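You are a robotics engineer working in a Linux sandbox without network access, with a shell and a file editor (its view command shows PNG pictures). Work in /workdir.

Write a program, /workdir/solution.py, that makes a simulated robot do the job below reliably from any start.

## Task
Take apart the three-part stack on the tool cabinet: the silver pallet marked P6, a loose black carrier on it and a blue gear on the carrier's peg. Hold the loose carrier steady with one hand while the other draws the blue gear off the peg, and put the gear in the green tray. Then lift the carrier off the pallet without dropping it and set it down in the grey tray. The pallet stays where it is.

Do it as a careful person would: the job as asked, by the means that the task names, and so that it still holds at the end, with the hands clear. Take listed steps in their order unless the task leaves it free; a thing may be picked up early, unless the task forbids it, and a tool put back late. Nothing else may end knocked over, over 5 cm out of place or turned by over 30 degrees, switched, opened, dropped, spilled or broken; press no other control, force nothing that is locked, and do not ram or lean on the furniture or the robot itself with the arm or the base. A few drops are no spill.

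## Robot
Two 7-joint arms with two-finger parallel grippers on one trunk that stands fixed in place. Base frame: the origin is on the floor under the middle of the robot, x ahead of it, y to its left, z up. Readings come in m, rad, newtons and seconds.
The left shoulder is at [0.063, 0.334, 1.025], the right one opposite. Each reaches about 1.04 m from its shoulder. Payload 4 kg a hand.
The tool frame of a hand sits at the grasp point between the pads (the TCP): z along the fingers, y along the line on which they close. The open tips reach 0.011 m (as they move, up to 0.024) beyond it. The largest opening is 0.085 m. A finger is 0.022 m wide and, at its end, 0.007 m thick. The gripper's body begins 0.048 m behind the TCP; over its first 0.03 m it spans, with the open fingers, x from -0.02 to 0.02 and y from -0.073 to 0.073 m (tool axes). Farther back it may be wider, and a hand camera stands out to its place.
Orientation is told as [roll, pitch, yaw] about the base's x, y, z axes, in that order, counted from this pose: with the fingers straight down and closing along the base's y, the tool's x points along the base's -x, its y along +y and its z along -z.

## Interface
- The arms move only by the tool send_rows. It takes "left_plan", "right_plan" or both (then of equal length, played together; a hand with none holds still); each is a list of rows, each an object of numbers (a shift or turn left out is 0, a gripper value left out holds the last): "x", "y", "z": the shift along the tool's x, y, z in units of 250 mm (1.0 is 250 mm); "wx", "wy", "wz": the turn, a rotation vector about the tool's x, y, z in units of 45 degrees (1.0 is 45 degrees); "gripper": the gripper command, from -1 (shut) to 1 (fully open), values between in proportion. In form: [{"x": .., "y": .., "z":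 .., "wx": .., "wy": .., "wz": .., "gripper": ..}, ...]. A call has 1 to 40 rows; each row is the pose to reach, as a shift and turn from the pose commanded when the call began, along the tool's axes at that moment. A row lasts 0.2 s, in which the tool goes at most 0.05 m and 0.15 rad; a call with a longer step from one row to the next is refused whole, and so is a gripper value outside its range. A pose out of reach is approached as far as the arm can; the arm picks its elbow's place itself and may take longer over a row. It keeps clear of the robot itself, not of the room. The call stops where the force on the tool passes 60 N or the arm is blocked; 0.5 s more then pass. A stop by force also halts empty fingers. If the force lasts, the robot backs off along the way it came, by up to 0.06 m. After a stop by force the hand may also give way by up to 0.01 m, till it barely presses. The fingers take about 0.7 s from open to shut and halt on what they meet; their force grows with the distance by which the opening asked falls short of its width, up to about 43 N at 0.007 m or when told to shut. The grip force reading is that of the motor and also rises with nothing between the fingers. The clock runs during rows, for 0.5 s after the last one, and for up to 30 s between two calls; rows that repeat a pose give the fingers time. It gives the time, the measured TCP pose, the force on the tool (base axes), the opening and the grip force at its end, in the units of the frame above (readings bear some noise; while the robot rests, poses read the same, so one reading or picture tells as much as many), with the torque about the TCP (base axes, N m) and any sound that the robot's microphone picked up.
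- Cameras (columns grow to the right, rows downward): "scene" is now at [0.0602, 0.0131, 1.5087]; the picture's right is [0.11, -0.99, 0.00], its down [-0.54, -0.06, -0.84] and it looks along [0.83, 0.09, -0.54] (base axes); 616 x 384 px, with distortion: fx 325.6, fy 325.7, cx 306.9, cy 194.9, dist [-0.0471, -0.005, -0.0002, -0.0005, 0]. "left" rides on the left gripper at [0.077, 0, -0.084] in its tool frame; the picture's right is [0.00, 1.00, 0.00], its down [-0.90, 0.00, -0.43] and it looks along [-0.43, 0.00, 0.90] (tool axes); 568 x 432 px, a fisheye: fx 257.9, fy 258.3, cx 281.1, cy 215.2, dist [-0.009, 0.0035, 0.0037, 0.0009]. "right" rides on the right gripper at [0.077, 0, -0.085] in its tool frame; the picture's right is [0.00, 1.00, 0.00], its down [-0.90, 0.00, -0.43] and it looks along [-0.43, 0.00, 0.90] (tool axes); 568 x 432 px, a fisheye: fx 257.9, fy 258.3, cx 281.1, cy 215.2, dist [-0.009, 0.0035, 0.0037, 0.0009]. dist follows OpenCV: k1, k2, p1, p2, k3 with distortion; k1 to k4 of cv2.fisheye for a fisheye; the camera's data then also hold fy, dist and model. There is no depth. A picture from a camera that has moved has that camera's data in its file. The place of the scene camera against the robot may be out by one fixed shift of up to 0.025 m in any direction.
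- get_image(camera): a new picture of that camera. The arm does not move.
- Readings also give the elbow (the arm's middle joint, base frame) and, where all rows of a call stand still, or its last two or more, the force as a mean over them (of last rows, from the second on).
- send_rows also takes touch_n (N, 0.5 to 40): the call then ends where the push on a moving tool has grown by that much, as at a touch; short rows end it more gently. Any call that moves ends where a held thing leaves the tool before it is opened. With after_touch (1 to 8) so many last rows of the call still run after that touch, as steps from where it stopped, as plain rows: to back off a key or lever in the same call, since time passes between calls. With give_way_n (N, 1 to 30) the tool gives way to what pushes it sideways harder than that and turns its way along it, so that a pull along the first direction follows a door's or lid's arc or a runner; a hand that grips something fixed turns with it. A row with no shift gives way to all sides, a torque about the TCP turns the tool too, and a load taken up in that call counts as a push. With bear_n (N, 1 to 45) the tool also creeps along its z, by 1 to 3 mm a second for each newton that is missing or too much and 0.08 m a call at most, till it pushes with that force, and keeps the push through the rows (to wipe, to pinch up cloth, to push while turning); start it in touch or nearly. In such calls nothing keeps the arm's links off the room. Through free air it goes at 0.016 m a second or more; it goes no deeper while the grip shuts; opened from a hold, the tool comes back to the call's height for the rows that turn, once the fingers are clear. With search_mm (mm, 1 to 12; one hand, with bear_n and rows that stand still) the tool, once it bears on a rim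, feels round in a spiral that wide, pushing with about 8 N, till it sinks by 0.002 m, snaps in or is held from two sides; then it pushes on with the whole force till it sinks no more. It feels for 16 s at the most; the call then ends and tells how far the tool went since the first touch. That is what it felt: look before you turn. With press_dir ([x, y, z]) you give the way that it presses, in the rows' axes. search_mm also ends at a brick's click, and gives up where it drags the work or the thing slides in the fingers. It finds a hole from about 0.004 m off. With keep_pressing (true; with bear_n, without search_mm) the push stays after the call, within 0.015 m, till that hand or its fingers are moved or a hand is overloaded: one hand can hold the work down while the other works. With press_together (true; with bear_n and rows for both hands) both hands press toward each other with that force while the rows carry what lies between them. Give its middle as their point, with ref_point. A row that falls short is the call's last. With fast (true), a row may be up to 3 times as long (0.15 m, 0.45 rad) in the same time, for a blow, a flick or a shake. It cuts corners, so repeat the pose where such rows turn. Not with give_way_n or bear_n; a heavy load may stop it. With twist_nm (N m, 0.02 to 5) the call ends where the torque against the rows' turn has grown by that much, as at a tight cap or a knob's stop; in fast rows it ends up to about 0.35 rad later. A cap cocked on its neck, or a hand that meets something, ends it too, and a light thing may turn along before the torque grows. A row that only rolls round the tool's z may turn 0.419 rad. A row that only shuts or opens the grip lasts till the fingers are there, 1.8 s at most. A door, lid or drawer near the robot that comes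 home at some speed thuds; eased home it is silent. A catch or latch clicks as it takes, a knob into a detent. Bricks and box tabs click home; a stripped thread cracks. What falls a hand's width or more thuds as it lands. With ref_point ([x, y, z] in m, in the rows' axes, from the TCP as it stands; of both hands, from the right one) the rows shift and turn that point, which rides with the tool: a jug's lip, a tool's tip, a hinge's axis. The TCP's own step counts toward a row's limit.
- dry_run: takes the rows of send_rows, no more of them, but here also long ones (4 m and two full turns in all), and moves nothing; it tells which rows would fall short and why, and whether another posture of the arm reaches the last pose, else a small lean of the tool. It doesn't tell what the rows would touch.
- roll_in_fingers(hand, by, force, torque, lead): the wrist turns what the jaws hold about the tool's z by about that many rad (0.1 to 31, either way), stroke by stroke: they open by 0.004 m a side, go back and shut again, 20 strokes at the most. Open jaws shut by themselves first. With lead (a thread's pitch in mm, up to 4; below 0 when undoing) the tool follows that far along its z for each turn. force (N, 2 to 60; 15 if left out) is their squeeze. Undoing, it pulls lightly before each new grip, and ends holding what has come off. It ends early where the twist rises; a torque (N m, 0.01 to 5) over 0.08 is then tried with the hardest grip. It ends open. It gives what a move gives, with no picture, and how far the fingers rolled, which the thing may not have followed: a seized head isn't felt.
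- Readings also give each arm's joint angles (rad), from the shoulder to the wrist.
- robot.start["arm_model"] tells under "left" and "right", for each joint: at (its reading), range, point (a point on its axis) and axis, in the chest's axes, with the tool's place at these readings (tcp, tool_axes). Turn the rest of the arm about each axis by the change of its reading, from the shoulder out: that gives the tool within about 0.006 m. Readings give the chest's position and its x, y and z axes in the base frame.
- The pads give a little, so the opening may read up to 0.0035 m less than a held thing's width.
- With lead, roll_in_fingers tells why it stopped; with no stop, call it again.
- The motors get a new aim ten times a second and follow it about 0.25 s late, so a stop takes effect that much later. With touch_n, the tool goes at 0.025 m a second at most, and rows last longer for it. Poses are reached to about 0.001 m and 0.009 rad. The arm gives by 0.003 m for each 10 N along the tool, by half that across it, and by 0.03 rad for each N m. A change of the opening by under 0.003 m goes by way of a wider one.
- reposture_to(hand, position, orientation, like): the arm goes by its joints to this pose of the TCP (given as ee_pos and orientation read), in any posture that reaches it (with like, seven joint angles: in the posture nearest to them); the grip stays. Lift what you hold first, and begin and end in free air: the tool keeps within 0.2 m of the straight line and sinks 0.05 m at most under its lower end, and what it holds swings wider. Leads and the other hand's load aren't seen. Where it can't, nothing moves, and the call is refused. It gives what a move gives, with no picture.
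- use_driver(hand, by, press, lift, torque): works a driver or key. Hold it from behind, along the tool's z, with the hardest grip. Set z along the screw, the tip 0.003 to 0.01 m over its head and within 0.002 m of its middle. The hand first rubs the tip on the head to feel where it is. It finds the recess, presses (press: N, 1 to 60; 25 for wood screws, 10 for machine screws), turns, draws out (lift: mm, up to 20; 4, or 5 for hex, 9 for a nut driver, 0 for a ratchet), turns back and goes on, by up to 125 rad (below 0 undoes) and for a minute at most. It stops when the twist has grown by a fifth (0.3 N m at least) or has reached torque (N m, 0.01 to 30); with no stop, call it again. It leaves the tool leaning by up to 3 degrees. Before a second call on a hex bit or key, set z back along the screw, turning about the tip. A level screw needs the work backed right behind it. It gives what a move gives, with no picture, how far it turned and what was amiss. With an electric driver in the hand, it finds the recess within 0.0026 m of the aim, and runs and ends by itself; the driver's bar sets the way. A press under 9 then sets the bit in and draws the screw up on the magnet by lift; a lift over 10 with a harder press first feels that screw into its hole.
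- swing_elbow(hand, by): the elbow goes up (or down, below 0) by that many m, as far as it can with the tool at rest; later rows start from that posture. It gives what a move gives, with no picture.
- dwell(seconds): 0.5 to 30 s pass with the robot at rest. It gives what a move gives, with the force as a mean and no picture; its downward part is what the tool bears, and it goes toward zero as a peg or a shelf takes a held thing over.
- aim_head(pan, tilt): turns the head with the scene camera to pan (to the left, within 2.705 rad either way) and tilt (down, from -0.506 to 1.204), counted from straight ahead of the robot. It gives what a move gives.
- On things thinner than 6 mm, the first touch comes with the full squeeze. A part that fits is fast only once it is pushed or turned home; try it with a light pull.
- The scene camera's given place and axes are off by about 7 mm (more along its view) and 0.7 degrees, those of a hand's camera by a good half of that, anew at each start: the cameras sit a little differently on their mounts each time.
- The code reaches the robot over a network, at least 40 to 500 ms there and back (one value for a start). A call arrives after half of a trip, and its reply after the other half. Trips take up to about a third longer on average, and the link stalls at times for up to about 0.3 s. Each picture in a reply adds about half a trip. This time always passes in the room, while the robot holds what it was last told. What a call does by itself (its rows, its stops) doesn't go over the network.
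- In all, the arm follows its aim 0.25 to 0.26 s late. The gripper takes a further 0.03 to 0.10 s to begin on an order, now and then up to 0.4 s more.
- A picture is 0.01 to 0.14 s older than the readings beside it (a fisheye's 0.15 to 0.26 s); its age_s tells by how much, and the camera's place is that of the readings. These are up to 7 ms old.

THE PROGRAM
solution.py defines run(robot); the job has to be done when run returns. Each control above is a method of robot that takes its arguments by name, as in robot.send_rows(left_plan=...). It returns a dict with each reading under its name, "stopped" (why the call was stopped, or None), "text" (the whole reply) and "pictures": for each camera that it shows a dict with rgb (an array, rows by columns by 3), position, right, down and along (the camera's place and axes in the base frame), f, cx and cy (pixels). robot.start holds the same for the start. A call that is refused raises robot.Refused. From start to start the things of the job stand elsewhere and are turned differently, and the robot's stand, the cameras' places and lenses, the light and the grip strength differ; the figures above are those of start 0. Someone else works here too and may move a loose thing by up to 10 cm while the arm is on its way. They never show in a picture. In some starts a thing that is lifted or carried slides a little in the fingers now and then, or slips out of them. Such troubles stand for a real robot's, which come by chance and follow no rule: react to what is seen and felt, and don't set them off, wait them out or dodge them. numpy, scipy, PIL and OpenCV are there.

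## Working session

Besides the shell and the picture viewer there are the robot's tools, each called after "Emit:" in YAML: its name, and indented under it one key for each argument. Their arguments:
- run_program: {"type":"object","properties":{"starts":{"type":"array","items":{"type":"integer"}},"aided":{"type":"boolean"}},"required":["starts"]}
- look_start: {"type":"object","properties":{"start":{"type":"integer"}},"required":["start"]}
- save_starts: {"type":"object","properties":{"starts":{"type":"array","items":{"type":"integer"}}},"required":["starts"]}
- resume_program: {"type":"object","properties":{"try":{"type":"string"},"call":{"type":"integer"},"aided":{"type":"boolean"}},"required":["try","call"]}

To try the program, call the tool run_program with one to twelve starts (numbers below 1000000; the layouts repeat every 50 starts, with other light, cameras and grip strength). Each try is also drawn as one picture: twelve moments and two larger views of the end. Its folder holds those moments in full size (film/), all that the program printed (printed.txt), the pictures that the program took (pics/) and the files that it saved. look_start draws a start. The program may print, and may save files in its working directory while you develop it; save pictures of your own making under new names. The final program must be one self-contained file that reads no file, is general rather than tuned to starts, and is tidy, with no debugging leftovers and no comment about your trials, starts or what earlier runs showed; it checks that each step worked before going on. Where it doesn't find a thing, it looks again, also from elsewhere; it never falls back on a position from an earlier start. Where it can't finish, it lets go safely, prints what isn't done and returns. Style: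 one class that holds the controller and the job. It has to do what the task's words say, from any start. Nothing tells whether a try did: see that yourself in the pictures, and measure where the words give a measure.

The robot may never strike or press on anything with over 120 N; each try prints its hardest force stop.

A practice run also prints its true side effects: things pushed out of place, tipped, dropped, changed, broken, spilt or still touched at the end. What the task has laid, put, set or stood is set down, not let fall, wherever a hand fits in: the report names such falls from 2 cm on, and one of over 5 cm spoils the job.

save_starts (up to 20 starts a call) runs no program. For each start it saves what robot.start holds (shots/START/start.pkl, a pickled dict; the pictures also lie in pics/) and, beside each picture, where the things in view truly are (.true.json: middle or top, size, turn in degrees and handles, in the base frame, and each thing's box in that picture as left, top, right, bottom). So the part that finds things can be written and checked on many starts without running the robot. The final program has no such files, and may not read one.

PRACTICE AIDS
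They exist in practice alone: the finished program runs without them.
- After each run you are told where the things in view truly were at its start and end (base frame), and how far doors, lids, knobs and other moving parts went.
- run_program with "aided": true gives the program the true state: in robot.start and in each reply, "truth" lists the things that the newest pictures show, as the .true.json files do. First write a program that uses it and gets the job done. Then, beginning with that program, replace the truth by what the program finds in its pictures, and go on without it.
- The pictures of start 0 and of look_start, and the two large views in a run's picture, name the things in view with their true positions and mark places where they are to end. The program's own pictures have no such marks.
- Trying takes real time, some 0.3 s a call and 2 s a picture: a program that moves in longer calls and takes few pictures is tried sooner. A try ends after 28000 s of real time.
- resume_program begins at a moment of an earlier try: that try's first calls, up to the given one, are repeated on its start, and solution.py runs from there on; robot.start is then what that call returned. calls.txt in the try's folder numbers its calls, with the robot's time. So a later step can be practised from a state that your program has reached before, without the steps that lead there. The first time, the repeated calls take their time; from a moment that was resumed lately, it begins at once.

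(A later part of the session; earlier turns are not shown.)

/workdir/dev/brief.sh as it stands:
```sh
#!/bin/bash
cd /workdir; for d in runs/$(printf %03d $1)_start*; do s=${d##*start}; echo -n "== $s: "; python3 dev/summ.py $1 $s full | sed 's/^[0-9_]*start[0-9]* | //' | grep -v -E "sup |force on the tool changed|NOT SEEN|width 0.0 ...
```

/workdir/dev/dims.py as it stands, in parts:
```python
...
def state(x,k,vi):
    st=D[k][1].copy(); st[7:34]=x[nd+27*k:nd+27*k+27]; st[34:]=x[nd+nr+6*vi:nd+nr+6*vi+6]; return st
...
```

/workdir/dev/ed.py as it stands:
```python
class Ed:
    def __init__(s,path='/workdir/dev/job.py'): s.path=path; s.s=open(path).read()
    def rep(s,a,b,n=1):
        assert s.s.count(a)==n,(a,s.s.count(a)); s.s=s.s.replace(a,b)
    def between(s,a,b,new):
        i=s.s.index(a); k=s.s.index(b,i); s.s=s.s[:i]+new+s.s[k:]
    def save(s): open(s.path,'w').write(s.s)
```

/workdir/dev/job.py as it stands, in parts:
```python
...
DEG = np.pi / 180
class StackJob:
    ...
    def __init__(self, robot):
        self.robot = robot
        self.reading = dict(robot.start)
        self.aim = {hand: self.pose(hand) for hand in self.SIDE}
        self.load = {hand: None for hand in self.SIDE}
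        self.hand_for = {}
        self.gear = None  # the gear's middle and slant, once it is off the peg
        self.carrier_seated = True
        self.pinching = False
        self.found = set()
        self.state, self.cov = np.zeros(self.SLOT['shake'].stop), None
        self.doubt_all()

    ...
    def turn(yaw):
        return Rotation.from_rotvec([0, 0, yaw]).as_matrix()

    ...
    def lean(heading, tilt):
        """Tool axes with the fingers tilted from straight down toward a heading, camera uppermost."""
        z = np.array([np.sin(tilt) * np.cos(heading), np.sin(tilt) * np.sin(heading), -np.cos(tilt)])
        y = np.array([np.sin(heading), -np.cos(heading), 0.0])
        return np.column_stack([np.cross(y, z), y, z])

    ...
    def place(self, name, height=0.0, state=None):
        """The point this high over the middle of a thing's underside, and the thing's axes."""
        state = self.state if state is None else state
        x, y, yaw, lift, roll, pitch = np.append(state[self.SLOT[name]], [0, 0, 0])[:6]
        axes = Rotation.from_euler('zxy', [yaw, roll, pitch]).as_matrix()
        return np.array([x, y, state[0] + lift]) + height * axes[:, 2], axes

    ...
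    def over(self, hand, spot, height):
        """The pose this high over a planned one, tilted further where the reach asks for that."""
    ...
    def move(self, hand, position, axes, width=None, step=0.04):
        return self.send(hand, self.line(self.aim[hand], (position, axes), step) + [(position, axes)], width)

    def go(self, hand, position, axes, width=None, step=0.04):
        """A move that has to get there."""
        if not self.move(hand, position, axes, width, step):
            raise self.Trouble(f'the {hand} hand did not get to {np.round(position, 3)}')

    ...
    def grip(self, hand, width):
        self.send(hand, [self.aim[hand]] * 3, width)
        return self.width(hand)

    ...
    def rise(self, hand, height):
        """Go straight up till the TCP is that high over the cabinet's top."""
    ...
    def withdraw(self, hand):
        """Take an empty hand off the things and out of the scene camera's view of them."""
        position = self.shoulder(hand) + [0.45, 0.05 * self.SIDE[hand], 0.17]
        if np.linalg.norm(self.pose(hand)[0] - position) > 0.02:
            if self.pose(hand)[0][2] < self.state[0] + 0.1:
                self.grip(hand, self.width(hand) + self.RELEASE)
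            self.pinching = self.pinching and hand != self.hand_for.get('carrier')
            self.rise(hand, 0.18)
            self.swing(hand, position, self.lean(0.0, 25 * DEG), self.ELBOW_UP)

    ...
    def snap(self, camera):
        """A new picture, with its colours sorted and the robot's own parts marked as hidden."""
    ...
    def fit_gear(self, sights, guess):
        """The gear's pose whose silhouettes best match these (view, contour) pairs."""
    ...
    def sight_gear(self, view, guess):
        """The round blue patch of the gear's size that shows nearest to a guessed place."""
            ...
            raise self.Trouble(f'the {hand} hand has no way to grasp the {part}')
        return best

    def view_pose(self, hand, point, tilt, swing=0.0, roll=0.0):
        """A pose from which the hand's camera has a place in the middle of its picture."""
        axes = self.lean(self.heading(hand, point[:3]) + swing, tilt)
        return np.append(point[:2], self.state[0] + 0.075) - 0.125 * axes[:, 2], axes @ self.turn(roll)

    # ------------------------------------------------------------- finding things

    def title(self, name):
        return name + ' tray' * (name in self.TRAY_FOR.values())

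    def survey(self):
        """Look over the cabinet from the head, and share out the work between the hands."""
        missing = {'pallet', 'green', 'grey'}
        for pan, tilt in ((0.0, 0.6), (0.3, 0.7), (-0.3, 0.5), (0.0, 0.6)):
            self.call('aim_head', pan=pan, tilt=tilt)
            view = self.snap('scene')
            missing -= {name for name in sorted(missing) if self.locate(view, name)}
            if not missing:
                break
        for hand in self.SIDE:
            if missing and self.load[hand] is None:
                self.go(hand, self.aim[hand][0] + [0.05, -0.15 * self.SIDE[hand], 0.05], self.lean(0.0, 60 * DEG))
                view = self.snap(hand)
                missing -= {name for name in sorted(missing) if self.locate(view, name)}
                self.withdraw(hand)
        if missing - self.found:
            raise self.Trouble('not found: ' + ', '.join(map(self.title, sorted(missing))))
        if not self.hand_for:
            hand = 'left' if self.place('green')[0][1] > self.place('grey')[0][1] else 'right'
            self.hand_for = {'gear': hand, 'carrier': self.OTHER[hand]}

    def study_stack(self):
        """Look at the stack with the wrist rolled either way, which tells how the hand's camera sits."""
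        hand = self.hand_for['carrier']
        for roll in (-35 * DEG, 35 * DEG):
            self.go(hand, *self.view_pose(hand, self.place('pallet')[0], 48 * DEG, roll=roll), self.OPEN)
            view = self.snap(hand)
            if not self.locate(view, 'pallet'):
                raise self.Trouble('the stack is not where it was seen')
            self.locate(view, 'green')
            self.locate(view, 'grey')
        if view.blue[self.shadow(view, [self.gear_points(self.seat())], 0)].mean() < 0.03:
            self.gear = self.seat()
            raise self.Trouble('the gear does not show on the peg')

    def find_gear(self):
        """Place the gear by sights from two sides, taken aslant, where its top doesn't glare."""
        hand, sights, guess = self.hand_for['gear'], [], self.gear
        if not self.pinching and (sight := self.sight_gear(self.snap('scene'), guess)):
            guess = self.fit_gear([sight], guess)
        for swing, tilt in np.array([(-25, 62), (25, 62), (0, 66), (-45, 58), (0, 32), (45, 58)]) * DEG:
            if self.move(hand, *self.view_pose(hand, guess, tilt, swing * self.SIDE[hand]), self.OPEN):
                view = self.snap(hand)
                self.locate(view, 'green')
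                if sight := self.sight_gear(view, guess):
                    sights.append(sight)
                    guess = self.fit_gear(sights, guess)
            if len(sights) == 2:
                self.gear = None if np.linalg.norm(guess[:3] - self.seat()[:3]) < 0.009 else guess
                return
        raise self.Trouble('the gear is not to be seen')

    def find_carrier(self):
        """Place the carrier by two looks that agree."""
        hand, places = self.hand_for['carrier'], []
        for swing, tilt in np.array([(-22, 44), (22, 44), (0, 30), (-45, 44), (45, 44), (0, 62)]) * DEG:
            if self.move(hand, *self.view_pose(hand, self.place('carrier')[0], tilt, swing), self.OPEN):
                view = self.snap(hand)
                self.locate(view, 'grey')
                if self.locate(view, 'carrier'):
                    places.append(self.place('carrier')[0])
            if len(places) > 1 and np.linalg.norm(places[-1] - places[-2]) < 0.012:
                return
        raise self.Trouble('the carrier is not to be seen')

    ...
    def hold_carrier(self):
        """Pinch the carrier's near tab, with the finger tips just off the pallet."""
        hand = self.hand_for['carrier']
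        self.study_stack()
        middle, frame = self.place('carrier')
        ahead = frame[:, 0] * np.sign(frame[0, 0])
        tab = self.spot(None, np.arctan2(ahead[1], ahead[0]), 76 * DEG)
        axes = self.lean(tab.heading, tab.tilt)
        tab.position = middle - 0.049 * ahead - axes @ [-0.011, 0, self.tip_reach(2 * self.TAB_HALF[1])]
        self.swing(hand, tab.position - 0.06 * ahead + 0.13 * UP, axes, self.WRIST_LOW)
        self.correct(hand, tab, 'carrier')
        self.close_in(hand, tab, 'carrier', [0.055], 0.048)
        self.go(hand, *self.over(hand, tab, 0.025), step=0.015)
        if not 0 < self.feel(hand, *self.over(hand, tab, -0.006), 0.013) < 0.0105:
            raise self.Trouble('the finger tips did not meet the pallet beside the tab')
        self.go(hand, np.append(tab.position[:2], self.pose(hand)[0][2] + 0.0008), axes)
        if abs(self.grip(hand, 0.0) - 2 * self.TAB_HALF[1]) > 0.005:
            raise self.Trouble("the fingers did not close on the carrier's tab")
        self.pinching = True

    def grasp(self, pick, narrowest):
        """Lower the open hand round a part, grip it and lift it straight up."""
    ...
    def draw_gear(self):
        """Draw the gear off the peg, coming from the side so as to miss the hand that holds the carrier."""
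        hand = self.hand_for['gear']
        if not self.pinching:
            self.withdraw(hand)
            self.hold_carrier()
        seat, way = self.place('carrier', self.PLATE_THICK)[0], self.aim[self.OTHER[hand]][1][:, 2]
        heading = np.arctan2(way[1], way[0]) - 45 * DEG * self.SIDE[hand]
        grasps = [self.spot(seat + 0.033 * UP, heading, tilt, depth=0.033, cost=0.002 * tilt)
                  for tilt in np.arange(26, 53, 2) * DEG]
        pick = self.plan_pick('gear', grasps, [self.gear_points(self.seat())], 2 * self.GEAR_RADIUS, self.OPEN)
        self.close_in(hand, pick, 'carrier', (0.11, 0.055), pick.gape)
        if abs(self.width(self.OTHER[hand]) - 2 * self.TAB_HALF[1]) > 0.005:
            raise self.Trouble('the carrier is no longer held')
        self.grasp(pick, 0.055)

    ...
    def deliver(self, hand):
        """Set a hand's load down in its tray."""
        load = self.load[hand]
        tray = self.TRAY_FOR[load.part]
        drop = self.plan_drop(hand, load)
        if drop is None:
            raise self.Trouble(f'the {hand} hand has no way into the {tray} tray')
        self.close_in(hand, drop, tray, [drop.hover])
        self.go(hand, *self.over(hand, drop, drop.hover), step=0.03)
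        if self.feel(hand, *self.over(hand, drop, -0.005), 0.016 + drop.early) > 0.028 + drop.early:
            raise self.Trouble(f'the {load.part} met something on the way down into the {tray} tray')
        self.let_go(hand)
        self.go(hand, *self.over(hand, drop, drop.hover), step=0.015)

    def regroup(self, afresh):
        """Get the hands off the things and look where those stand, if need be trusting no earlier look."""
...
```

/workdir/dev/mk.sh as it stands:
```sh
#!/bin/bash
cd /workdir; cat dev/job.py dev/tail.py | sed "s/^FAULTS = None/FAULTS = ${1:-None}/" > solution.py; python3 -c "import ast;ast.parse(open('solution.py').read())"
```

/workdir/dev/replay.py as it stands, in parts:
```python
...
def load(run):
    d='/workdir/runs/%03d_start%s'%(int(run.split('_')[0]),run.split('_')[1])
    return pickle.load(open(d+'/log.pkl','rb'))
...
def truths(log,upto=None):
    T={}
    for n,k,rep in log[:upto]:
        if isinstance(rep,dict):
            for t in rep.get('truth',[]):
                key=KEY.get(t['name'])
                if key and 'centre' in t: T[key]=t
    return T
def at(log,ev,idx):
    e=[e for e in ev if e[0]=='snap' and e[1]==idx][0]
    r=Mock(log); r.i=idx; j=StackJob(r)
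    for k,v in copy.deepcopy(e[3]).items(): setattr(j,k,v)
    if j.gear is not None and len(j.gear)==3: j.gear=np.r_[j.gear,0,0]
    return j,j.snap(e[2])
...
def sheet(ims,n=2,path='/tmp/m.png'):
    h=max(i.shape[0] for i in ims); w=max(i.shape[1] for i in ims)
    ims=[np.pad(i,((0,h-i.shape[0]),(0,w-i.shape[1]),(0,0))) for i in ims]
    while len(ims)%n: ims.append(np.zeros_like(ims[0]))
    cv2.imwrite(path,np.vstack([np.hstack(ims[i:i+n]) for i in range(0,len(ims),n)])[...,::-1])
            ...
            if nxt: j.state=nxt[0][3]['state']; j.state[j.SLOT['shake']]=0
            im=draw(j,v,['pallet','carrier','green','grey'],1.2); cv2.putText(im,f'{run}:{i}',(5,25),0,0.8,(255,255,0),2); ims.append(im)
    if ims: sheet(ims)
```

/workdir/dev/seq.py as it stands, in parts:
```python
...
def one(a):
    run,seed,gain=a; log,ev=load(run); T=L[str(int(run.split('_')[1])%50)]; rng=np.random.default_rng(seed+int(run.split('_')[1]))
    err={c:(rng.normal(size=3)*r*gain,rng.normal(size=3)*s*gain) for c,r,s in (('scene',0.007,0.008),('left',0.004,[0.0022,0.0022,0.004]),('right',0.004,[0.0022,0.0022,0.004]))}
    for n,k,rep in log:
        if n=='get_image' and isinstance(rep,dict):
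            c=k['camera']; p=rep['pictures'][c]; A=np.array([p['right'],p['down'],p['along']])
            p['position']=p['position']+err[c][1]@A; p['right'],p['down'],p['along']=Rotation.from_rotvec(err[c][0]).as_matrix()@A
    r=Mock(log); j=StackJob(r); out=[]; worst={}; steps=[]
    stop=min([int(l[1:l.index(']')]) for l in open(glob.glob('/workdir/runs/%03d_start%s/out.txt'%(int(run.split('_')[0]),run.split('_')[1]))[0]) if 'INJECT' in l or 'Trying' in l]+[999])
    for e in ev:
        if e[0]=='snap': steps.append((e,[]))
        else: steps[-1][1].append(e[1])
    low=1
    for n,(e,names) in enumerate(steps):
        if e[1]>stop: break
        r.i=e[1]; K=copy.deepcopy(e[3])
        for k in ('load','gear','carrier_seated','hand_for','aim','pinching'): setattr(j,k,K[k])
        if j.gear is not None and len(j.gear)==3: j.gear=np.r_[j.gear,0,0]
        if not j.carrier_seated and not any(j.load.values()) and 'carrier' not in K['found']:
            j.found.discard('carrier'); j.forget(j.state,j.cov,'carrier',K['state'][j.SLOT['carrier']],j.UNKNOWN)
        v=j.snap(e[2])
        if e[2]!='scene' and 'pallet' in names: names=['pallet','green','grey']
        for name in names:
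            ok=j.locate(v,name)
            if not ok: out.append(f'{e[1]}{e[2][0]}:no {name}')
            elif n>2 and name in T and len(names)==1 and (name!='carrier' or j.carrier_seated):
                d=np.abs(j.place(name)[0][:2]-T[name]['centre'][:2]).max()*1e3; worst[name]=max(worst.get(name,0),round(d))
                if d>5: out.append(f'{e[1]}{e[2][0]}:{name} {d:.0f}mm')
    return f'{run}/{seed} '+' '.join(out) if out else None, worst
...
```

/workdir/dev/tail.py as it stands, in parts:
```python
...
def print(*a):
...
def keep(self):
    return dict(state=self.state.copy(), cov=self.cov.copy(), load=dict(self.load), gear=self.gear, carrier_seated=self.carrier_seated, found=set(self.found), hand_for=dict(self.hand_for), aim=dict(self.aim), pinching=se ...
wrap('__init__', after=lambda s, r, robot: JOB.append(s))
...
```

```bash
cd /workdir && cat > /tmp/a.py <<'EOF'
import sys; sys.path.insert(0,'dev')
from replay import *
np.set_printoptions(precision=1)
for run in ('15_12806','15_91302','15_87957','15_54108'):
    log,ev=load(run); print(run); t=0; last=None
    for i,(n,k,rep) in enumerate(log):
        if isinstance(rep,dict) and 'clock' in rep:
            if 36<i<62 and ('left_plan' in k or k.get('hand')=='left'):
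                q=np.array(rep['left_joint angles'])
                if last is None or np.abs(q-last).max()>0.3: print(' ',i,n[:5],len(k.get('left_plan',[])),round(rep['clock']-t,1),q,np.round(rep['left_elbow'][2],2))
                last=q
            t=rep['clock']
EOF
python3 /tmp/a.py
```

```text
15_12806
  37 send_ 4 1.6 [ 0.3  0.9 -0.   0.5 -0.2  1.4  0.4] 1.29
  38 send_ 15 3.8 [-0.2  0.5 -0.1  1.1 -0.3  1.3  1.1] 1.39
  46 send_ 10 2.8 [-1.   0.2 -0.5  2.1 -1.4  0.7  2.1] 1.44
  49 send_ 11 6.5 [-0.3  0.4 -1.2  2.1 -1.5 -1.2  1. ] 1.42
  53 repos 0 7.7 [-0.3  0.  -0.1  1.4 -0.1  1.2  0.2] 1.45
15_91302
  37 send_ 4 1.6 [ 0.3  1.  -0.1  0.3 -0.2  1.3  0.5] 1.25
  38 send_ 12 3.1 [ 0.2  1.   0.2  0.3 -0.1  1.3 -0. ] 1.26
  42 send_ 27 6.2 [ 0.2  0.9  0.2  0.7 -0.2  0.9 -0. ] 1.27
  45 send_ 11 3.0 [ 0.2  1.   0.2  0.3 -0.2  1.3 -0. ] 1.25
  46 send_ 9 2.7 [-0.6  0.7 -0.9  1.4 -0.4  0.3  1.1] 1.34
  49 send_ 11 5.5 [ 0.3  0.6 -0.3  1.4 -1.7 -0.8  1.4] 1.37
  53 repos 0 6.9 [-0.   0.   0.2  1.4 -0.1  1.2  0.2] 1.45
15_87957
  37 send_ 4 1.5 [ 0.4  0.8  0.   0.6 -0.2  1.3  0.4] 1.31
  38 send_ 13 3.2 [ 0.3  0.5  0.3  1.1 -0.2  1.1  0. ] 1.38
  46 send_ 10 3.3 [-1.1  0.5 -1.1  1.9 -1.1  0.3  1.8] 1.4
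  49 send_ 11 3.9 [-0.2  0.6 -1.2  1.9 -1.4 -1.3  1.1] 1.39
  53 repos 0 8.0 [-0.2  0.  -0.1  1.4 -0.1  1.2  0.2] 1.45
15_54108
  37 send_ 4 1.4 [ 0.4  1.  -0.   0.3 -0.2  1.3  0.4] 1.25
  38 send_ 15 3.7 [ 0.   1.  -0.1  0.3 -0.3  1.2  0.5] 1.24
  45 send_ 6 2.1 [-0.5  0.7 -0.7  1.4 -0.7  0.4  1.3] 1.35
  48 send_ 11 3.8 [ 0.5  0.6  0.1  1.4 -1.9 -0.6  1.5] 1.37
  52 repos 0 6.3 [-0.   0.   0.2  1.4 -0.1  1.2  0.2] 1.44
```

```bash
cd /workdir && python3 - <<'EOF'
import sys; sys.path.insert(0,'dev')
from ed import Ed
e=Ed()
e.between("    def view_pose(self","    # ------------------------------------------------------------- finding things",'''    def view_pose(self, hand, point, back, swing=0.0, roll=0.0):
        """A pose from which the hand's camera looks at a place from this far back."""
        heading = self.heading(hand, point[:3]) + swing
        position = np.append(point[:2], self.state[0] + 0.155) - back * self.turn(heading)[:, 0]
        return position, self.lean(heading, 46 * DEG) @ self.turn(roll)

''')
e.rep("self.place('pallet')[0], 48 * DEG, roll=roll)","self.place('pallet')[0], 0.095, roll=roll)")
e.rep("""        if not self.pinching and (sight := self.sight_gear(self.snap('scene'), guess)):
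            guess = self.fit_gear([sight], guess)
        for swing, tilt in np.array([(-25, 62), (25, 62), (0, 66), (-45, 58), (0, 32), (45, 58)]) * DEG:
            if self.move(hand, *self.view_pose(hand, guess, tilt, swing * self.SIDE[hand]), self.OPEN):
""","""        for back, swing in ((0.17, -25), (0.17, 25), (0.22, 0), (0.02, 0), (0.15, -45), (0.15, 45)):
            if self.move(hand, *self.view_pose(hand, guess, back, swing * DEG * self.SIDE[hand]), self.OPEN):
""")
e.rep("""        for swing, tilt in np.array([(-22, 44), (22, 44), (0, 30), (-45, 44), (45, 44), (0, 62)]) * DEG:
            if self.move(hand, *self.view_pose(hand, self.place('carrier')[0], tilt, swing), self.OPEN):""","""        for back, swing in ((0.09, -22), (0.09, 22), (0.02, 0), (0.17, 0), (0.07, -45), (0.07, 45)):
            if self.move(hand, *self.view_pose(hand, self.place('carrier')[0], back, swing * DEG), self.OPEN):""")
e.rep("""        self.pinching = False
""","")
e.rep("""        self.pinching = True
""","")
e.rep("""            self.pinching = self.pinching and hand != self.hand_for.get('carrier')
""","")
e.rep("""        if not self.pinching:
            self.withdraw(hand)
            self.hold_carrier()
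""","""        self.withdraw(hand)
        self.hold_carrier()
""")
e.rep("""        if missing - self.found:
""","""        if self.gear is not None and (sight := self.sight_gear(view, self.gear)):
            self.gear = self.fit_gear([sight], self.gear)
        if missing - self.found:
""")
e.rep("""        self.go(hand, *self.over(hand, drop, drop.hover), step=0.015)
""","""        self.go(hand, *self.over(hand, drop, drop.hover), step=0.015)
        self.withdraw(self.OTHER[hand])
""")
e.save()
t=Ed('dev/tail.py'); t.rep(", pinching=self.pinching",""); t.save()
t=Ed('dev/seq.py'); t.rep(",'aim','pinching')",",'aim')"); t.save()
EOF
cat > /tmp/a.py <<'EOF'
import sys; sys.path.insert(0,'dev')
from replay import *
ims=[]
for run,i in (('14_52',145),('14_54',62),('14_60',56),('14_60',59),('14_57',59),('14_50',59)):
    log,ev=load(run); j,v=at(log,ev,i); im=v.picture['rgb'].copy()
    cv2.drawContours(im,cv2.findContours(v.blue.astype(np.uint8),cv2.RETR_LIST,cv2.CHAIN_APPROX_SIMPLE)[0],-1,(255,0,0),1)
    im=cv2.resize(im[70:320,130:440],None,fx=1.7,fy=1.7); cv2.putText(im,f'{run}:{i}',(5,25),0,0.7,(255,255,0),2); ims.append(im)
sheet(ims,3)
EOF
python3 /tmp/a.py
```

```text
(no output)
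```

View /tmp/m.png

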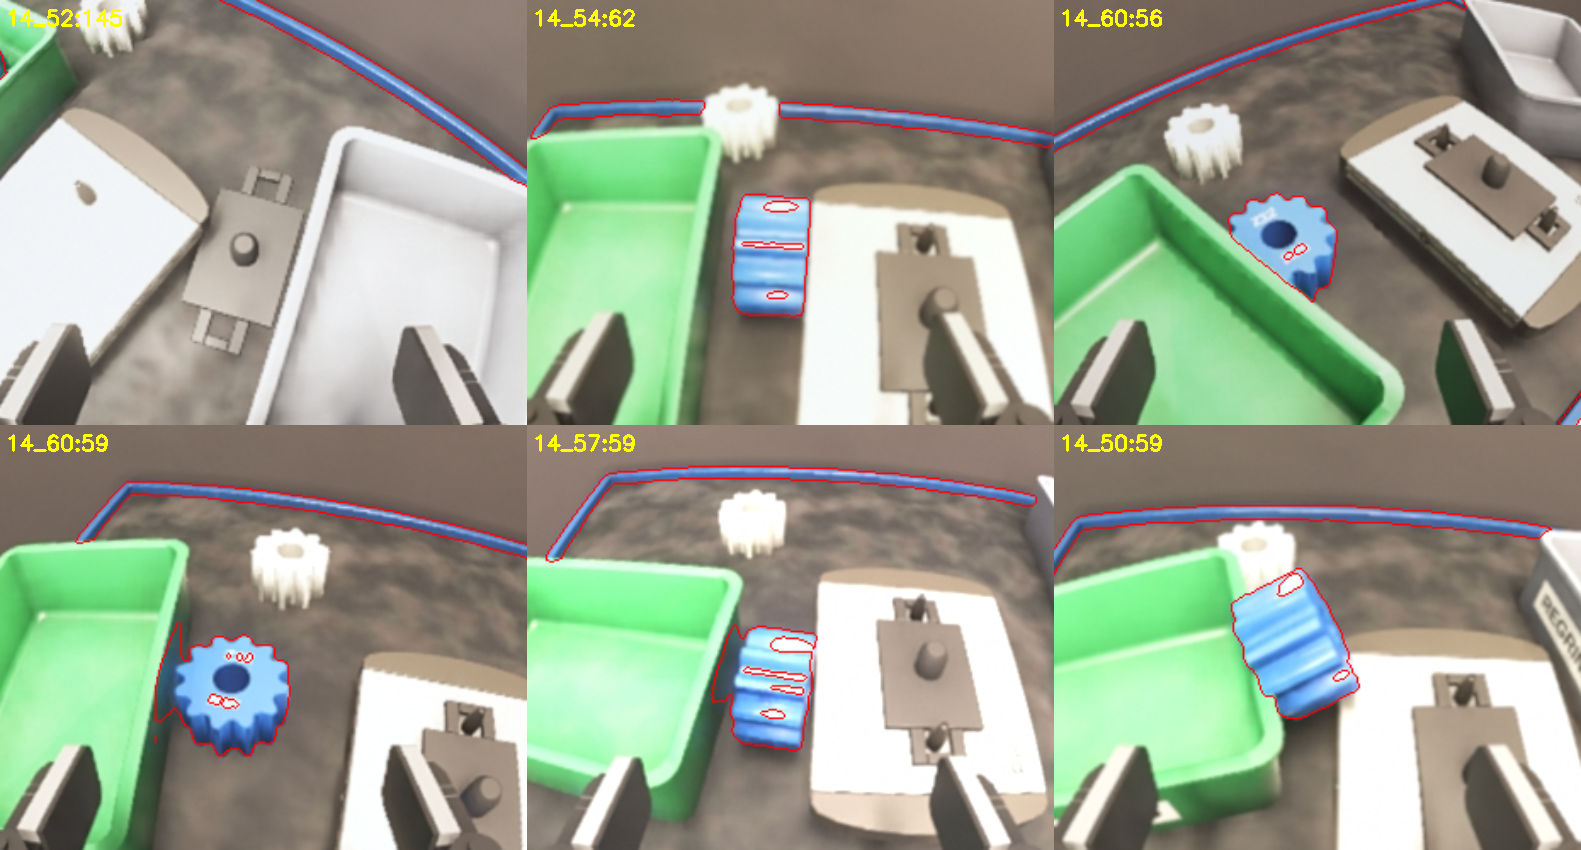

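```bash
cd /workdir && python3 - <<'EOF'
import sys; sys.path.insert(0,'dev')
from ed import Ed
e=Ed()
e.rep("(blue > 0.85 * green))","(blue > 0.8 * green + 22))")
e.rep("""        self.go(hand, *self.over(hand, pick, 0.1), pick.gape)
        self.grasp(pick, 0.03)
""","""        self.rise(hand, 0.18)
        self.swing(hand, *self.over(hand, pick, 0.15), self.ELBOW_UP)
        self.grip(hand, pick.gape)
        self.grasp(pick, 0.03)
""")
e.save()
EOF
cat > /tmp/a.py <<'EOF'
import sys; sys.path.insert(0,'dev')
from replay import *
for run,pairs in {'14_60':[(56,59)],'14_57':[(56,59)],'13_55':[(78,81)],'13_51':[(48,51)],'12_29':[(48,51)],'14_61':[(48,51)],'14_54':[(59,62)]}.items():
  log,ev=load(run)
  for pr in pairs:
    T=truths(log,pr[1]+1)['gear']; guess=np.r_[np.add(T['centre'],[0.02,-0.02,0.01]),0,0]; S=[]; t=time.time()
    for i in pr:
        j,v=at(log,ev,i); s=j.sight_gear(v,guess)
        if s: S.append(s); guess=j.fit_gear(S,guess)
    print(run,pr,len(S),(guess[:3]-T['centre'])*1e3,round(np.linalg.norm(guess[3:])/DEG),T['tilt'],round(time.time()-t,1))
EOF
python3 /tmp/a.py; dev/mk.sh "{'move':True}"
```

```text
14_60 (56, 59) 2 [-0.1  2.   8.9] 44 180 1.3
14_57 (56, 59) 2 [-1.2  1.2  4.7] 83 90 1.4
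13_55 (78, 81) 2 [ 6.2 -1.1 -8. ] 16 0 1.1
13_51 (48, 51) 2 [ 2.4 -0.3 -1.5] 11 0 0.7
12_29 (48, 51) 2 [ 2.6 -1.4 -4.2] 10 0 0.7
14_61 (48, 51) 2 [ 4.6  0.  -0.1] 40 0 0.7Traceback (most recent call last):
  File "/tmp/a.py", line 8, in <module>
    j,v=at(log,ev,i); s=j.sight_gear(v,guess)
        ~~^^^^^^^^^^
  File "/workdir/dev/replay.py", line 25, in at
    e=[e for e in ev if e[0]=='snap' and e[1]==idx][0]
      ~~~~~~~~~~~~~~~~~~~~~~~~~~~~~~~~~~~~~~~~~~~~~^^^
IndexError: list index out of range
```

Emit:
run_program:
  starts: [73100,20453,64,65,66,67]
  aided: true

```text
start 73100: the program ran to its end; ended at 157 s after 92 calls; force stops 0; side effects: none; picture: runs/016_start73100/film.png
truly, at the start (base frame, m): gear carrier middle [0.717, -0.05, 1.01], turned 0.0 degrees; 12-tooth trial gear middle [0.717, -0.05, 1.02], turned 0.0 degrees
truly, at the end (base frame, m): gear carrier middle [0.717, -0.05, 1.01], turned 0.0 degrees; 12-tooth trial gear middle [0.717, -0.05, 1.02], turned 0.0 degrees; regrind tray top [0.836, -0.24, 0.964], turned -170.0 degrees; passed-parts tray middle [0.752, 0.159, 0.995], turned -73.0 degrees; regrind tray middle [0.836, -0.24, 0.995], turned -170.0 degrees; conveyor pallet middle [0.717, -0.05, 0.989], turned 0.0 degrees
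truly, parts that move: top tool cabinet drawer slides from 0 (shut) to 375 (open) mm: 0 at the start, 0 to 0 on the way, 0 at the end; second tool cabinet drawer slides from 0 (shut) to 375 (open) mm: 0 at the start, 0 to 0 on the way, 0 at the end; third tool cabinet drawer slides from 0 (shut) to 375 (open) mm: 0 at the start, 0 to 0 on the way, 0 at the end

start 20453: the program ran to its end; ended at 277 s after 150 calls; force stops 0; side effects: none; picture: runs/016_start20453/film.png
truly, at the start (base frame, m): gear carrier middle [0.724, -0.05, 1.01], turned 0.0 degrees; 12-tooth trial gear middle [0.724, -0.05, 1.02], turned 0.0 degrees; passed-parts tray middle [0.718, 0.163, 0.995], turned -103.0 degrees; conveyor pallet middle [0.724, -0.05, 0.989], turned 0.0 degrees
truly, at the end (base frame, m): gear carrier middle [0.724, -0.05, 1.01], turned 0.0 degrees; 12-tooth trial gear middle [0.721, 0.162, 0.982], turned 30.0 degrees; good tray top [0.718, 0.163, 0.964], turned -103.0 degrees; regrind tray top [0.812, -0.268, 0.964], turned 60.0 degrees; passed-parts tray middle [0.718, 0.163, 0.995], turned -103.0 degrees; regrind tray middle [0.812, -0.268, 0.995], turned 60.0 degrees; conveyor pallet middle [0.724, -0.05, 0.989], turned 0.0 degrees
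truly, parts that move: top tool cabinet drawer slides from 0 (shut) to 375 (open) mm: 0 at the start, 0 to 0 on the way, 0 at the end; second tool cabinet drawer slides from 0 (shut) to 375 (open) mm: 0 at the start, 0 to 0 on the way, 0 at the end; third tool cabinet drawer slides from 0 (shut) to 375 (open) mm: 0 at the start, 0 to 0 on the way, 0 at the end

start 64: the program ran to its end; ended at 299 s after 148 calls; force stops 0; side effects: none; picture: runs/016_start64/film.png
truly, at the start (base frame, m): gear carrier middle [0.765, 0.0, 1.01], turned 0.0 degrees; 12-tooth trial gear middle [0.765, 0.0, 1.02], turned 0.0 degrees; regrind tray top [0.817, -0.164, 0.964], turned 87.0 degrees
truly, at the end (base frame, m): gear carrier middle [0.818, -0.156, 0.976], turned -13.0 degrees; 12-tooth trial gear middle [0.764, 0.199, 0.982], turned 2.0 degrees; good tray top [0.75, 0.206, 0.964], turned 11.0 degrees; regrind tray top [0.817, -0.164, 0.964], turned 87.0 degrees; passed-parts tray middle [0.75, 0.206, 0.995], turned 11.0 degrees; regrind tray middle [0.817, -0.164, 0.995], turned 87.0 degrees
truly, parts that move: top tool cabinet drawer slides from 0 (shut) to 375 (open) mm: 0 at the start, 0 to 0 on the way, 0 at the end; second tool cabinet drawer slides from 0 (shut) to 375 (open) mm: 0 at the start, 0 to 0 on the way, 0 at the end; third tool cabinet drawer slides from 0 (shut) to 375 (open) mm: 0 at the start, 0 to 0 on the way, 0 at the end

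start 65: the program ran to its end; ended at 267 s after 147 calls; force stops 0; side effects: none; picture: runs/016_start65/film.png
truly, at the start (base frame, m): gear carrier middle [0.765, 0.0, 1.01], turned 0.0 degrees; 12-tooth trial gear middle [0.765, 0.0, 1.02], turned 0.0 degrees; good tray top [0.739, 0.206, 0.964], turned 157.0 degrees; passed-parts tray middle [0.739, 0.206, 0.995], turned 157.0 degrees
truly, at the end (base frame, m): gear carrier middle [0.889, -0.167, 0.976], turned -15.0 degrees; 12-tooth trial gear middle [0.755, 0.213, 0.982], turned 74.0 degrees; good tray top [0.739, 0.206, 0.964], turned 157.0 degrees; regrind tray top [0.892, -0.183, 0.964], turned 85.0 degrees; passed-parts tray middle [0.739, 0.206, 0.995], turned 157.0 degrees
truly, parts that move: top tool cabinet drawer slides from 0 (shut) to 375 (open) mm: 0 at the start, 0 to 0 on the way, 0 at the end; second tool cabinet drawer slides from 0 (shut) to 375 (open) mm: 0 at the start, 0 to 0 on the way, 0 at the end; third tool cabinet drawer slides from 0 (shut) to 375 (open) mm: 0 at the start, 0 to 0 on the way, 0 at the end

start 66: the program ran to its end; ended at 263 s after 139 calls; force stops 0; side effects: none; picture: runs/016_start66/film.png
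truly, at the start (base frame, m): gear carrier middle [0.744, 0.0, 1.01], turned 0.0 degrees; 12-tooth trial gear middle [0.744, 0.0, 1.02], turned 0.0 degrees; passed-parts tray middle [0.727, 0.213, 0.995], turned 85.0 degrees
truly, at the end (base frame, m): gear carrier middle [0.817, -0.232, 0.976], turned -70.0 degrees; 12-tooth trial gear middle [0.737, 0.21, 0.982], turned 38.0 degrees; good tray top [0.727, 0.213, 0.964], turned 85.0 degrees; regrind tray top [0.825, -0.213, 0.964], turned 160.0 degrees; passed-parts tray middle [0.727, 0.213, 0.995], turned 85.0 degrees; regrind tray middle [0.825, -0.213, 0.995], turned 160.0 degrees
truly, parts that move: top tool cabinet drawer slides from 0 (shut) to 375 (open) mm: 0 at the start, 0 to 0 on the way, 0 at the end; second tool cabinet drawer slides from 0 (shut) to 375 (open) mm: 0 at the start, 0 to 0 on the way, 0 at the end; third tool cabinet drawer slides from 0 (shut) to 375 (open) mm: 0 at the start, 0 to 0 on the way, 0 at the end

start 67: the program ran to its end; ended at 180 s after 97 calls; force stops 0; side effects: none; picture: runs/016_start67/film.png
truly, at the start (base frame, m): gear carrier middle [0.8, -0.018, 1.01], turned 0.0 degrees; 12-tooth trial gear middle [0.8, -0.018, 1.02], turned 0.0 degrees; good tray top [0.805, 0.184, 0.964], turned 2.0 degrees; regrind tray top [0.748, -0.244, 0.964], turned -62.0 degrees
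truly, at the end (base frame, m): gear carrier middle [0.8, -0.019, 1.01], turned -1.0 degrees; 12-tooth trial gear middle [0.801, -0.02, 1.02], turned 0.0 degrees; good tray top [0.805, 0.184, 0.964], turned 2.0 degrees; regrind tray top [0.748, -0.244, 0.964], turned -62.0 degrees; regrind tray middle [0.748, -0.244, 0.995], turned -62.0 degrees; passed-parts tray middle [0.805, 0.184, 0.995], turned 2.0 degrees
truly, parts that move: top tool cabinet drawer slides from 0 (shut) to 375 (open) mm: 0 at the start, 0 to 0 on the way, 0 at the end; second tool cabinet drawer slides from 0 (shut) to 375 (open) mm: 0 at the start, 0 to 0 on the way, 0 at the end; third tool cabinet drawer slides from 0 (shut) to 375 (open) mm: 0 at the start, 0 to 0 on the way, 0 at the end
```

```bash
cd /workdir && dev/brief.sh 16 22
```

```text
== 20453: [7] INJECT move ['pallet', 'carrier'] [-0.037, 0.023, 0.0];[36] INJECT move ['green'] [-0.049, -0.004, 0.037];[39] green tray has moved.;[75] gear err [5, -2, -3] z 0.982 tilt 0;[84] carrier err [0, 0, 0] z 1.01 tilt 0;[84] INJECT move ['pallet', 'carrier'] [-0.011, 0.057, 0.0];[87] carrier has moved.;[99] carrier err [-1, 0, 0] z 1.01 tilt 0;[110] INJECT move ['grey'] [-0.056, -0.021, 0.145];[113] grey tray has moved.;[141] Giving up: the carrier could not be brought into its tray.;[145] feel 0.0396;[150] Not done: the carrier is not in the grey tray.;
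== 64: [14] INJECT move ['pallet', 'carrier'] [0.072, -0.053, 0.0];[24] carrier has moved.;[60] INJECT move ['green'] [-0.06, 0.002, -0.126];[63] green tray has moved.;[85] gear err [7, 0, -4] z 0.982 tilt 0;[94] carrier err [0, -1, 0] z 1.01 tilt 0;[94] INJECT move ['pallet', 'carrier'] [0.085, 0.052, 0.0];[94] pick carrier 38/42 merit 8.4;[122] INJECT move ['grey'] [-0.007, -0.082, -0.279];[128] grey tray is not to be seen.;[145] carrier err [1, -1, 0] z 0.976 tilt 0;[148] DONE;
== 65: [7] INJECT move ['pallet', 'carrier'] [-0.065, 0.07, 0.0];[36] INJECT move ['green'] [0.019, 0.056, 0.026];[42] green tray has moved.;[77] gear err [5, -2, -4] z 0.982 tilt 0;[86] carrier err [-1, -1, -1] z 1.01 tilt 0;[86] INJECT move ['pallet', 'carrier'] [0.067, -0.023, 0.0];[89] carrier has moved.;[112] INJECT move ['grey'] [-0.066, 0.074, 0.168];[115] grey tray has moved.;[144] carrier err [-2, 0, 1] z 0.976 tilt 0;[147] DONE;
== 66: [13] INJECT move ['pallet', 'carrier'] [0.053, -0.002, 0.0];[17] carrier has moved.;[51] INJECT move ['green'] [0.056, -0.016, 0.147];[57] green tray has moved.;[78] gear err [6, -1, -5] z 0.982 tilt 0;[87] carrier err [0, 1, -2] z 1.01 tilt 0;[87] INJECT move ['pallet', 'carrier'] [-0.05, 0.063, 0.0];[113] INJECT move ['grey'] [0.076, -0.053, -0.062];[119] grey tray is not to be seen.;[136] carrier err [0, 0, -2] z 0.976 tilt 0;[139] DONE;
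== 67: [13] INJECT move ['pallet', 'carrier'] [0.022, -0.025, 0.0];[17] carrier has moved.;[51] INJECT move ['green'] [0.03, -0.047, -0.24];[57] green tray has moved.;[88] Giving up: the gear could not be brought into its tray.;[92] feel 0.0481;[97] Not done: the gear is not in the green tray.;[97] Not done: the carrier is not in the grey tray.;
== 73100: [7] INJECT move ['pallet', 'carrier'] [-0.061, 0.034, 0.0];[37] INJECT move ['green'] [0.064, 0.01, -0.28];[43] green tray has moved.;[83] Giving up: the gear could not be brought into its tray.;[87] feel 0.0493;[92] Not done: the gear is not in the green tray.;[92] Not done: the carrier is not in the grey tray.;
```

```bash
cd /workdir && python3 dev/summ.py 16 73100 full | sed -n '/INJECT move ..green/,$p' | grep -v -E "sup 0.[0-6]" | head -24 | cut -c1-110; python3 dev/summ.py 16 20453 full | sed -n '/INJECT move ..grey/,$p' | grep -v -E "sup 0.[0-6]|pallet|green" | head -14 | cut -c1-110; python3 dev/summ.py 16 67 full | sed -n '/INJECT move ..green/,$p' | grep -v -E "sup 0.[0-6]|pallet|grey" | head -14 | cut -c1-110
```

```text
[37] INJECT move ['green'] [0.064, 0.01, -0.28]
[37] drop -8/26 merit 13.3 gap -0
[40] NOT SEEN left green
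[43] left green anew True sup 0.74 sur 0.1 [0.7513, 0.1596, -1.2641]
[43] Trying again: the green tray has moved.
[50] scene green anew True sup 0.77 sur 0.0 [0.8134, 0.1257, -1.2586]
[50] scene grey anew True sup 0.90 sur 0.1 [0.8958, -0.275, -1.4046]
[50] scene grey anew True sup 0.86 sur 0.9 [0.894, -0.2746, 1.7067]
[50] scene pallet anew True sup 0.89 sur 0.1 [0.777, -0.0831, -0.003]
[50] drop 4/26 merit 13.0 gap -0
[53] NOT SEEN left green
[56] left green anew True sup 0.79 sur 0.0 [0.751, 0.1598, -1.2651]
[56] Trying again: the green tray has moved.
[59] scene green anew False sup 0.79 sur 0.1 [0.7512, 0.1588, -1.2569]
[59] scene green anew False sup 0.91 sur 0.0 [0.7491, 0.1761, -1.2618]
[59] scene grey anew False sup 1.00 sur 1.0 [0.8333, -0.2236, -1.3991]
[59] scene pallet anew False sup 1.00 sur 0.7 [0.7207, -0.0359, -0.0008]
[59] drop 3/26 merit 13.1 gap -0
[62] left green anew False sup 0.97 sur 0.5 [0.7548, 0.1617, -1.2649]
[62] Trying again: the green tray has moved.
[66] scene green anew False sup 0.76 sur 0.3 [0.7489, 0.1558, -1.2458]
[66] scene green anew False sup 0.84 sur 0.3 [0.7471, 0.1747, -1.2678]
[66] scene green anew True sup 0.73 sur 0.2 [0.7463, 0.1751, -1.2676]
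[66] scene grey anew False sup 1.00 sur 0.1 [0.8313, -0.2232, -1.3976]
[110] INJECT move ['grey'] [-0.056, -0.021, 0.145]
[110] drop 12/22 merit 12.8 gap -0
[113] right grey anew True sup 0.90 sur 0.1 [0.8111, -0.2683, -0.5279]
[113] Trying again: the grey tray has moved.
[117] scene grey anew False sup 1.00 sur 0.1 [0.7983, -0.2669, -0.5302]
[117] drop 5/22 merit 12.9 gap -0
[120] right grey anew False sup 0.98 sur 2.7 [0.8168, -0.264, -0.5224]
[120] Trying again: the grey tray has moved.
[124] scene grey anew False sup 1.00 sur 0.3 [0.7943, -0.2633, -0.5271]
[124] drop 5/22 merit 12.9 gap -0
[127] right grey anew False sup 0.98 sur 2.8 [0.8166, -0.2639, -0.5222]
[127] Trying again: the grey tray has moved.
[131] scene grey anew False sup 0.98 sur 0.3 [0.7946, -0.2638, -0.5255]
[131] drop 5/22 merit 12.9 gap -0
[51] INJECT move ['green'] [0.03, -0.047, -0.24]
[51] drop -62/34 merit 6.4 gap -0
[54] NOT SEEN left green
[57] left green anew True sup 0.77 sur 0.1 [0.8043, 0.1841, 0.0363]
[57] Trying again: the green tray has moved.
[64] scene green anew False sup 0.93 sur 0.2 [0.778, 0.1856, 0.0286]
[64] drop -60/34 merit 11.2 gap -0
[67] left green anew False sup 1.00 sur 1.4 [0.8011, 0.184, 0.0352]
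[67] Trying again: the green tray has moved.
[71] scene green anew False sup 0.91 sur 0.2 [0.7765, 0.1856, 0.0276]
[71] drop -60/34 merit 11.2 gap -0
[74] left green anew False sup 1.00 sur 1.6 [0.8011, 0.1839, 0.0349]
[74] Trying again: the green tray has moved.
[78] scene green anew False sup 0.91 sur 0.2 [0.7765, 0.1859, 0.027]
```

```bash
cd /workdir && python3 - <<'EOF'
import sys; sys.path.insert(0,'dev')
from ed import Ed
e=Ed()
e.rep("np.linalg.norm(after - before) > 0.012 or","np.linalg.norm(after - before) > 0.03 or")
e.rep("afresh=attempt >= 2","afresh=attempt % 3 == 2")
e.rep("TRIES = 6","TRIES = 8")
e.save()
EOF
dev/mk.sh "{'move':True}"
```

```text
(no output)
```

Emit:
run_program:
  starts: [73100,20453,67,68,69]
  aided: true

```text
start 73100: the program ran to its end; ended at 242 s after 140 calls; force stops 0; side effects: none; picture: runs/017_start73100/film.png
truly, at the start (base frame, m): gear carrier middle [0.717, -0.05, 1.01], turned 0.0 degrees; 12-tooth trial gear middle [0.717, -0.05, 1.02], turned 0.0 degrees
truly, at the end (base frame, m): gear carrier middle [0.838, -0.243, 0.976], turned -44.0 degrees; 12-tooth trial gear middle [0.763, 0.159, 0.982], turned 48.0 degrees; good tray top [0.752, 0.159, 0.964], turned -73.0 degrees; regrind tray top [0.836, -0.24, 0.964], turned -170.0 degrees; passed-parts tray middle [0.752, 0.159, 0.995], turned -73.0 degrees; regrind tray middle [0.836, -0.24, 0.995], turned -170.0 degrees; conveyor pallet middle [0.717, -0.05, 0.989], turned 0.0 degrees
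truly, parts that move: top tool cabinet drawer slides from 0 (shut) to 375 (open) mm: 0 at the start, 0 to 0 on the way, 0 at the end; second tool cabinet drawer slides from 0 (shut) to 375 (open) mm: 0 at the start, 0 to 0 on the way, 0 at the end; third tool cabinet drawer slides from 0 (shut) to 375 (open) mm: 0 at the start, 0 to 0 on the way, 0 at the end

start 20453: the program ran to its end; ended at 261 s after 133 calls; force stops 0; side effects: none; picture: runs/017_start20453/film.png
truly, at the start (base frame, m): gear carrier middle [0.724, -0.05, 1.01], turned 0.0 degrees; 12-tooth trial gear middle [0.724, -0.05, 1.02], turned 0.0 degrees; passed-parts tray middle [0.718, 0.163, 0.995], turned -103.0 degrees; conveyor pallet middle [0.724, -0.05, 0.989], turned 0.0 degrees
truly, at the end (base frame, m): gear carrier middle [0.821, -0.256, 0.976], turned -18.0 degrees; 12-tooth trial gear middle [0.721, 0.162, 0.982], turned 30.0 degrees; good tray top [0.718, 0.163, 0.964], turned -103.0 degrees; regrind tray top [0.812, -0.268, 0.964], turned 60.0 degrees; passed-parts tray middle [0.718, 0.163, 0.995], turned -103.0 degrees; regrind tray middle [0.812, -0.268, 0.995], turned 60.0 degrees; conveyor pallet middle [0.724, -0.05, 0.989], turned 0.0 degrees
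truly, parts that move: top tool cabinet drawer slides from 0 (shut) to 375 (open) mm: 0 at the start, 0 to 0 on the way, 0 at the end; second tool cabinet drawer slides from 0 (shut) to 375 (open) mm: 0 at the start, 0 to 0 on the way, 0 at the end; third tool cabinet drawer slides from 0 (shut) to 375 (open) mm: 0 at the start, 0 to 0 on the way, 0 at the end

start 67: the program ran to its end; ended at 272 s after 141 calls; force stops 0; side effects: none; picture: runs/017_start67/film.png
truly, at the start (base frame, m): gear carrier middle [0.8, -0.018, 1.01], turned 0.0 degrees; 12-tooth trial gear middle [0.8, -0.018, 1.02], turned 0.0 degrees; good tray top [0.805, 0.184, 0.964], turned 2.0 degrees; regrind tray top [0.748, -0.244, 0.964], turned -62.0 degrees
truly, at the end (base frame, m): gear carrier middle [0.747, -0.248, 0.976], turned -4.0 degrees; 12-tooth trial gear middle [0.814, 0.167, 0.982], turned -15.0 degrees; good tray top [0.805, 0.184, 0.964], turned 2.0 degrees; regrind tray top [0.748, -0.244, 0.964], turned -62.0 degrees; regrind tray middle [0.748, -0.244, 0.995], turned -62.0 degrees; passed-parts tray middle [0.805, 0.184, 0.995], turned 2.0 degrees
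truly, parts that move: top tool cabinet drawer slides from 0 (shut) to 375 (open) mm: 0 at the start, 0 to 0 on the way, 0 at the end; second tool cabinet drawer slides from 0 (shut) to 375 (open) mm: 0 at the start, 0 to 0 on the way, 0 at the end; third tool cabinet drawer slides from 0 (shut) to 375 (open) mm: 0 at the start, 0 to 0 on the way, 0 at the end

start 68: the program ran to its end; ended at 264 s after 131 calls; force stops 0; side effects: none; picture: runs/017_start68/film.png
truly, at the start (base frame, m): gear carrier middle [0.725, -0.05, 1.01], turned 0.0 degrees; 12-tooth trial gear middle [0.725, -0.05, 1.02], turned 0.0 degrees; good tray top [0.822, 0.205, 0.964], turned -177.0 degrees; conveyor pallet middle [0.725, -0.05, 0.989], turned 0.0 degrees
truly, at the end (base frame, m): gear carrier middle [0.913, -0.254, 0.976], turned -14.0 degrees; 12-tooth trial gear middle [0.834, 0.19, 0.982], turned -5.0 degrees; good tray top [0.823, 0.205, 0.964], turned -177.0 degrees; regrind tray top [0.908, -0.273, 0.964], turned 70.0 degrees; passed-parts tray middle [0.823, 0.205, 0.995], turned -177.0 degrees
truly, parts that move: top tool cabinet drawer slides from 0 (shut) to 375 (open) mm: 0 at the start, 0 to 0 on the way, 0 at the end; second tool cabinet drawer slides from 0 (shut) to 375 (open) mm: 0 at the start, 0 to 0 on the way, 0 at the end; third tool cabinet drawer slides from 0 (shut) to 375 (open) mm: 0 at the start, 0 to 0 on the way, 0 at the end

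start 69: the program ran to its end; ended at 258 s after 139 calls; force stops 0; side effects: none; picture: runs/017_start69/film.png
truly, at the start (base frame, m): gear carrier middle [0.733, -0.05, 1.01], turned 0.0 degrees; 12-tooth trial gear middle [0.733, -0.05, 1.02], turned 0.0 degrees; good tray top [0.725, 0.147, 0.964], turned -22.0 degrees; regrind tray top [0.811, -0.272, 0.964], turned -116.0 degrees; passed-parts tray middle [0.725, 0.147, 0.995], turned -22.0 degrees; conveyor pallet middle [0.733, -0.05, 0.989], turned 0.0 degrees
truly, at the end (base frame, m): gear carrier middle [0.812, -0.262, 0.976], turned -14.0 degrees; 12-tooth trial gear middle [0.737, 0.16, 0.982], turned 78.0 degrees; good tray top [0.725, 0.147, 0.964], turned -22.0 degrees; regrind tray top [0.811, -0.272, 0.964], turned -116.0 degrees; passed-parts tray middle [0.725, 0.147, 0.995], turned -22.0 degrees; regrind tray middle [0.811, -0.272, 0.995], turned -116.0 degrees
truly, parts that move: top tool cabinet drawer slides from 0 (shut) to 375 (open) mm: 0 at the start, 0 to 0 on the way, 0 at the end; second tool cabinet drawer slides from 0 (shut) to 375 (open) mm: 0 at the start, 0 to 0 on the way, 0 at the end; third tool cabinet drawer slides from 0 (shut) to 375 (open) mm: 0 at the start, 0 to 0 on the way, 0 at the end
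```

```bash
cd /workdir && dev/brief.sh 17 22 | sed -E 's/\[[0-9]+\] (gear|carrier) err [^;]*;//g'
```

```text
== 20453: [7] INJECT move ['pallet', 'carrier'] [-0.037, 0.023, 0.0];[36] INJECT move ['green'] [-0.049, -0.004, 0.037];[39] green tray has moved.;[84] INJECT move ['pallet', 'carrier'] [-0.011, 0.057, 0.0];[87] carrier has moved.;[110] INJECT move ['grey'] [-0.056, -0.021, 0.145];[113] grey tray has moved.;[133] DONE;
== 67: [13] INJECT move ['pallet', 'carrier'] [0.022, -0.025, 0.0];[17] carrier has moved.;[51] INJECT move ['green'] [0.03, -0.047, -0.24];[57] green tray has moved.;[87] INJECT move ['pallet', 'carrier'] [0.085, 0.032, 0.0];[87] pick carrier 35/46 merit 5.5;[115] INJECT move ['grey'] [0.092, -0.021, -0.115];[121] grey tray is not to be seen.;[141] DONE;
== 68: [7] INJECT move ['pallet', 'carrier'] [0.029, 0.012, 0.0];[36] INJECT move ['green'] [-0.021, -0.054, 0.009];[42] green tray has moved.;[81] INJECT move ['pallet', 'carrier'] [0.023, -0.064, 0.0];[84] carrier has moved.;[107] INJECT move ['grey'] [-0.075, -0.022, 0.244];[110] grey tray has moved.;[131] DONE;
== 69: [13] INJECT move ['pallet', 'carrier'] [-0.069, 0.034, 0.0];[17] carrier has moved.;[51] INJECT move ['green'] [0.045, -0.013, -0.252];[57] green tray has moved.;[87] INJECT move ['pallet', 'carrier'] [-0.085, 0.017, 0.0];[113] INJECT move ['grey'] [0.028, 0.039, -0.014];[119] grey tray has moved.;[139] DONE;
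== 73100: [7] INJECT move ['pallet', 'carrier'] [-0.061, 0.034, 0.0];[37] INJECT move ['green'] [0.064, 0.01, -0.28];[43] green tray has moved.;[85] INJECT move ['pallet', 'carrier'] [-0.04, -0.009, 0.0];[88] carrier has moved.;[114] INJECT move ['grey'] [-0.062, 0.028, -0.175];[117] grey tray has moved.;[140] DONE;
```

```bash
cd /workdir && dev/mk.sh
```

```text
(no output)
```

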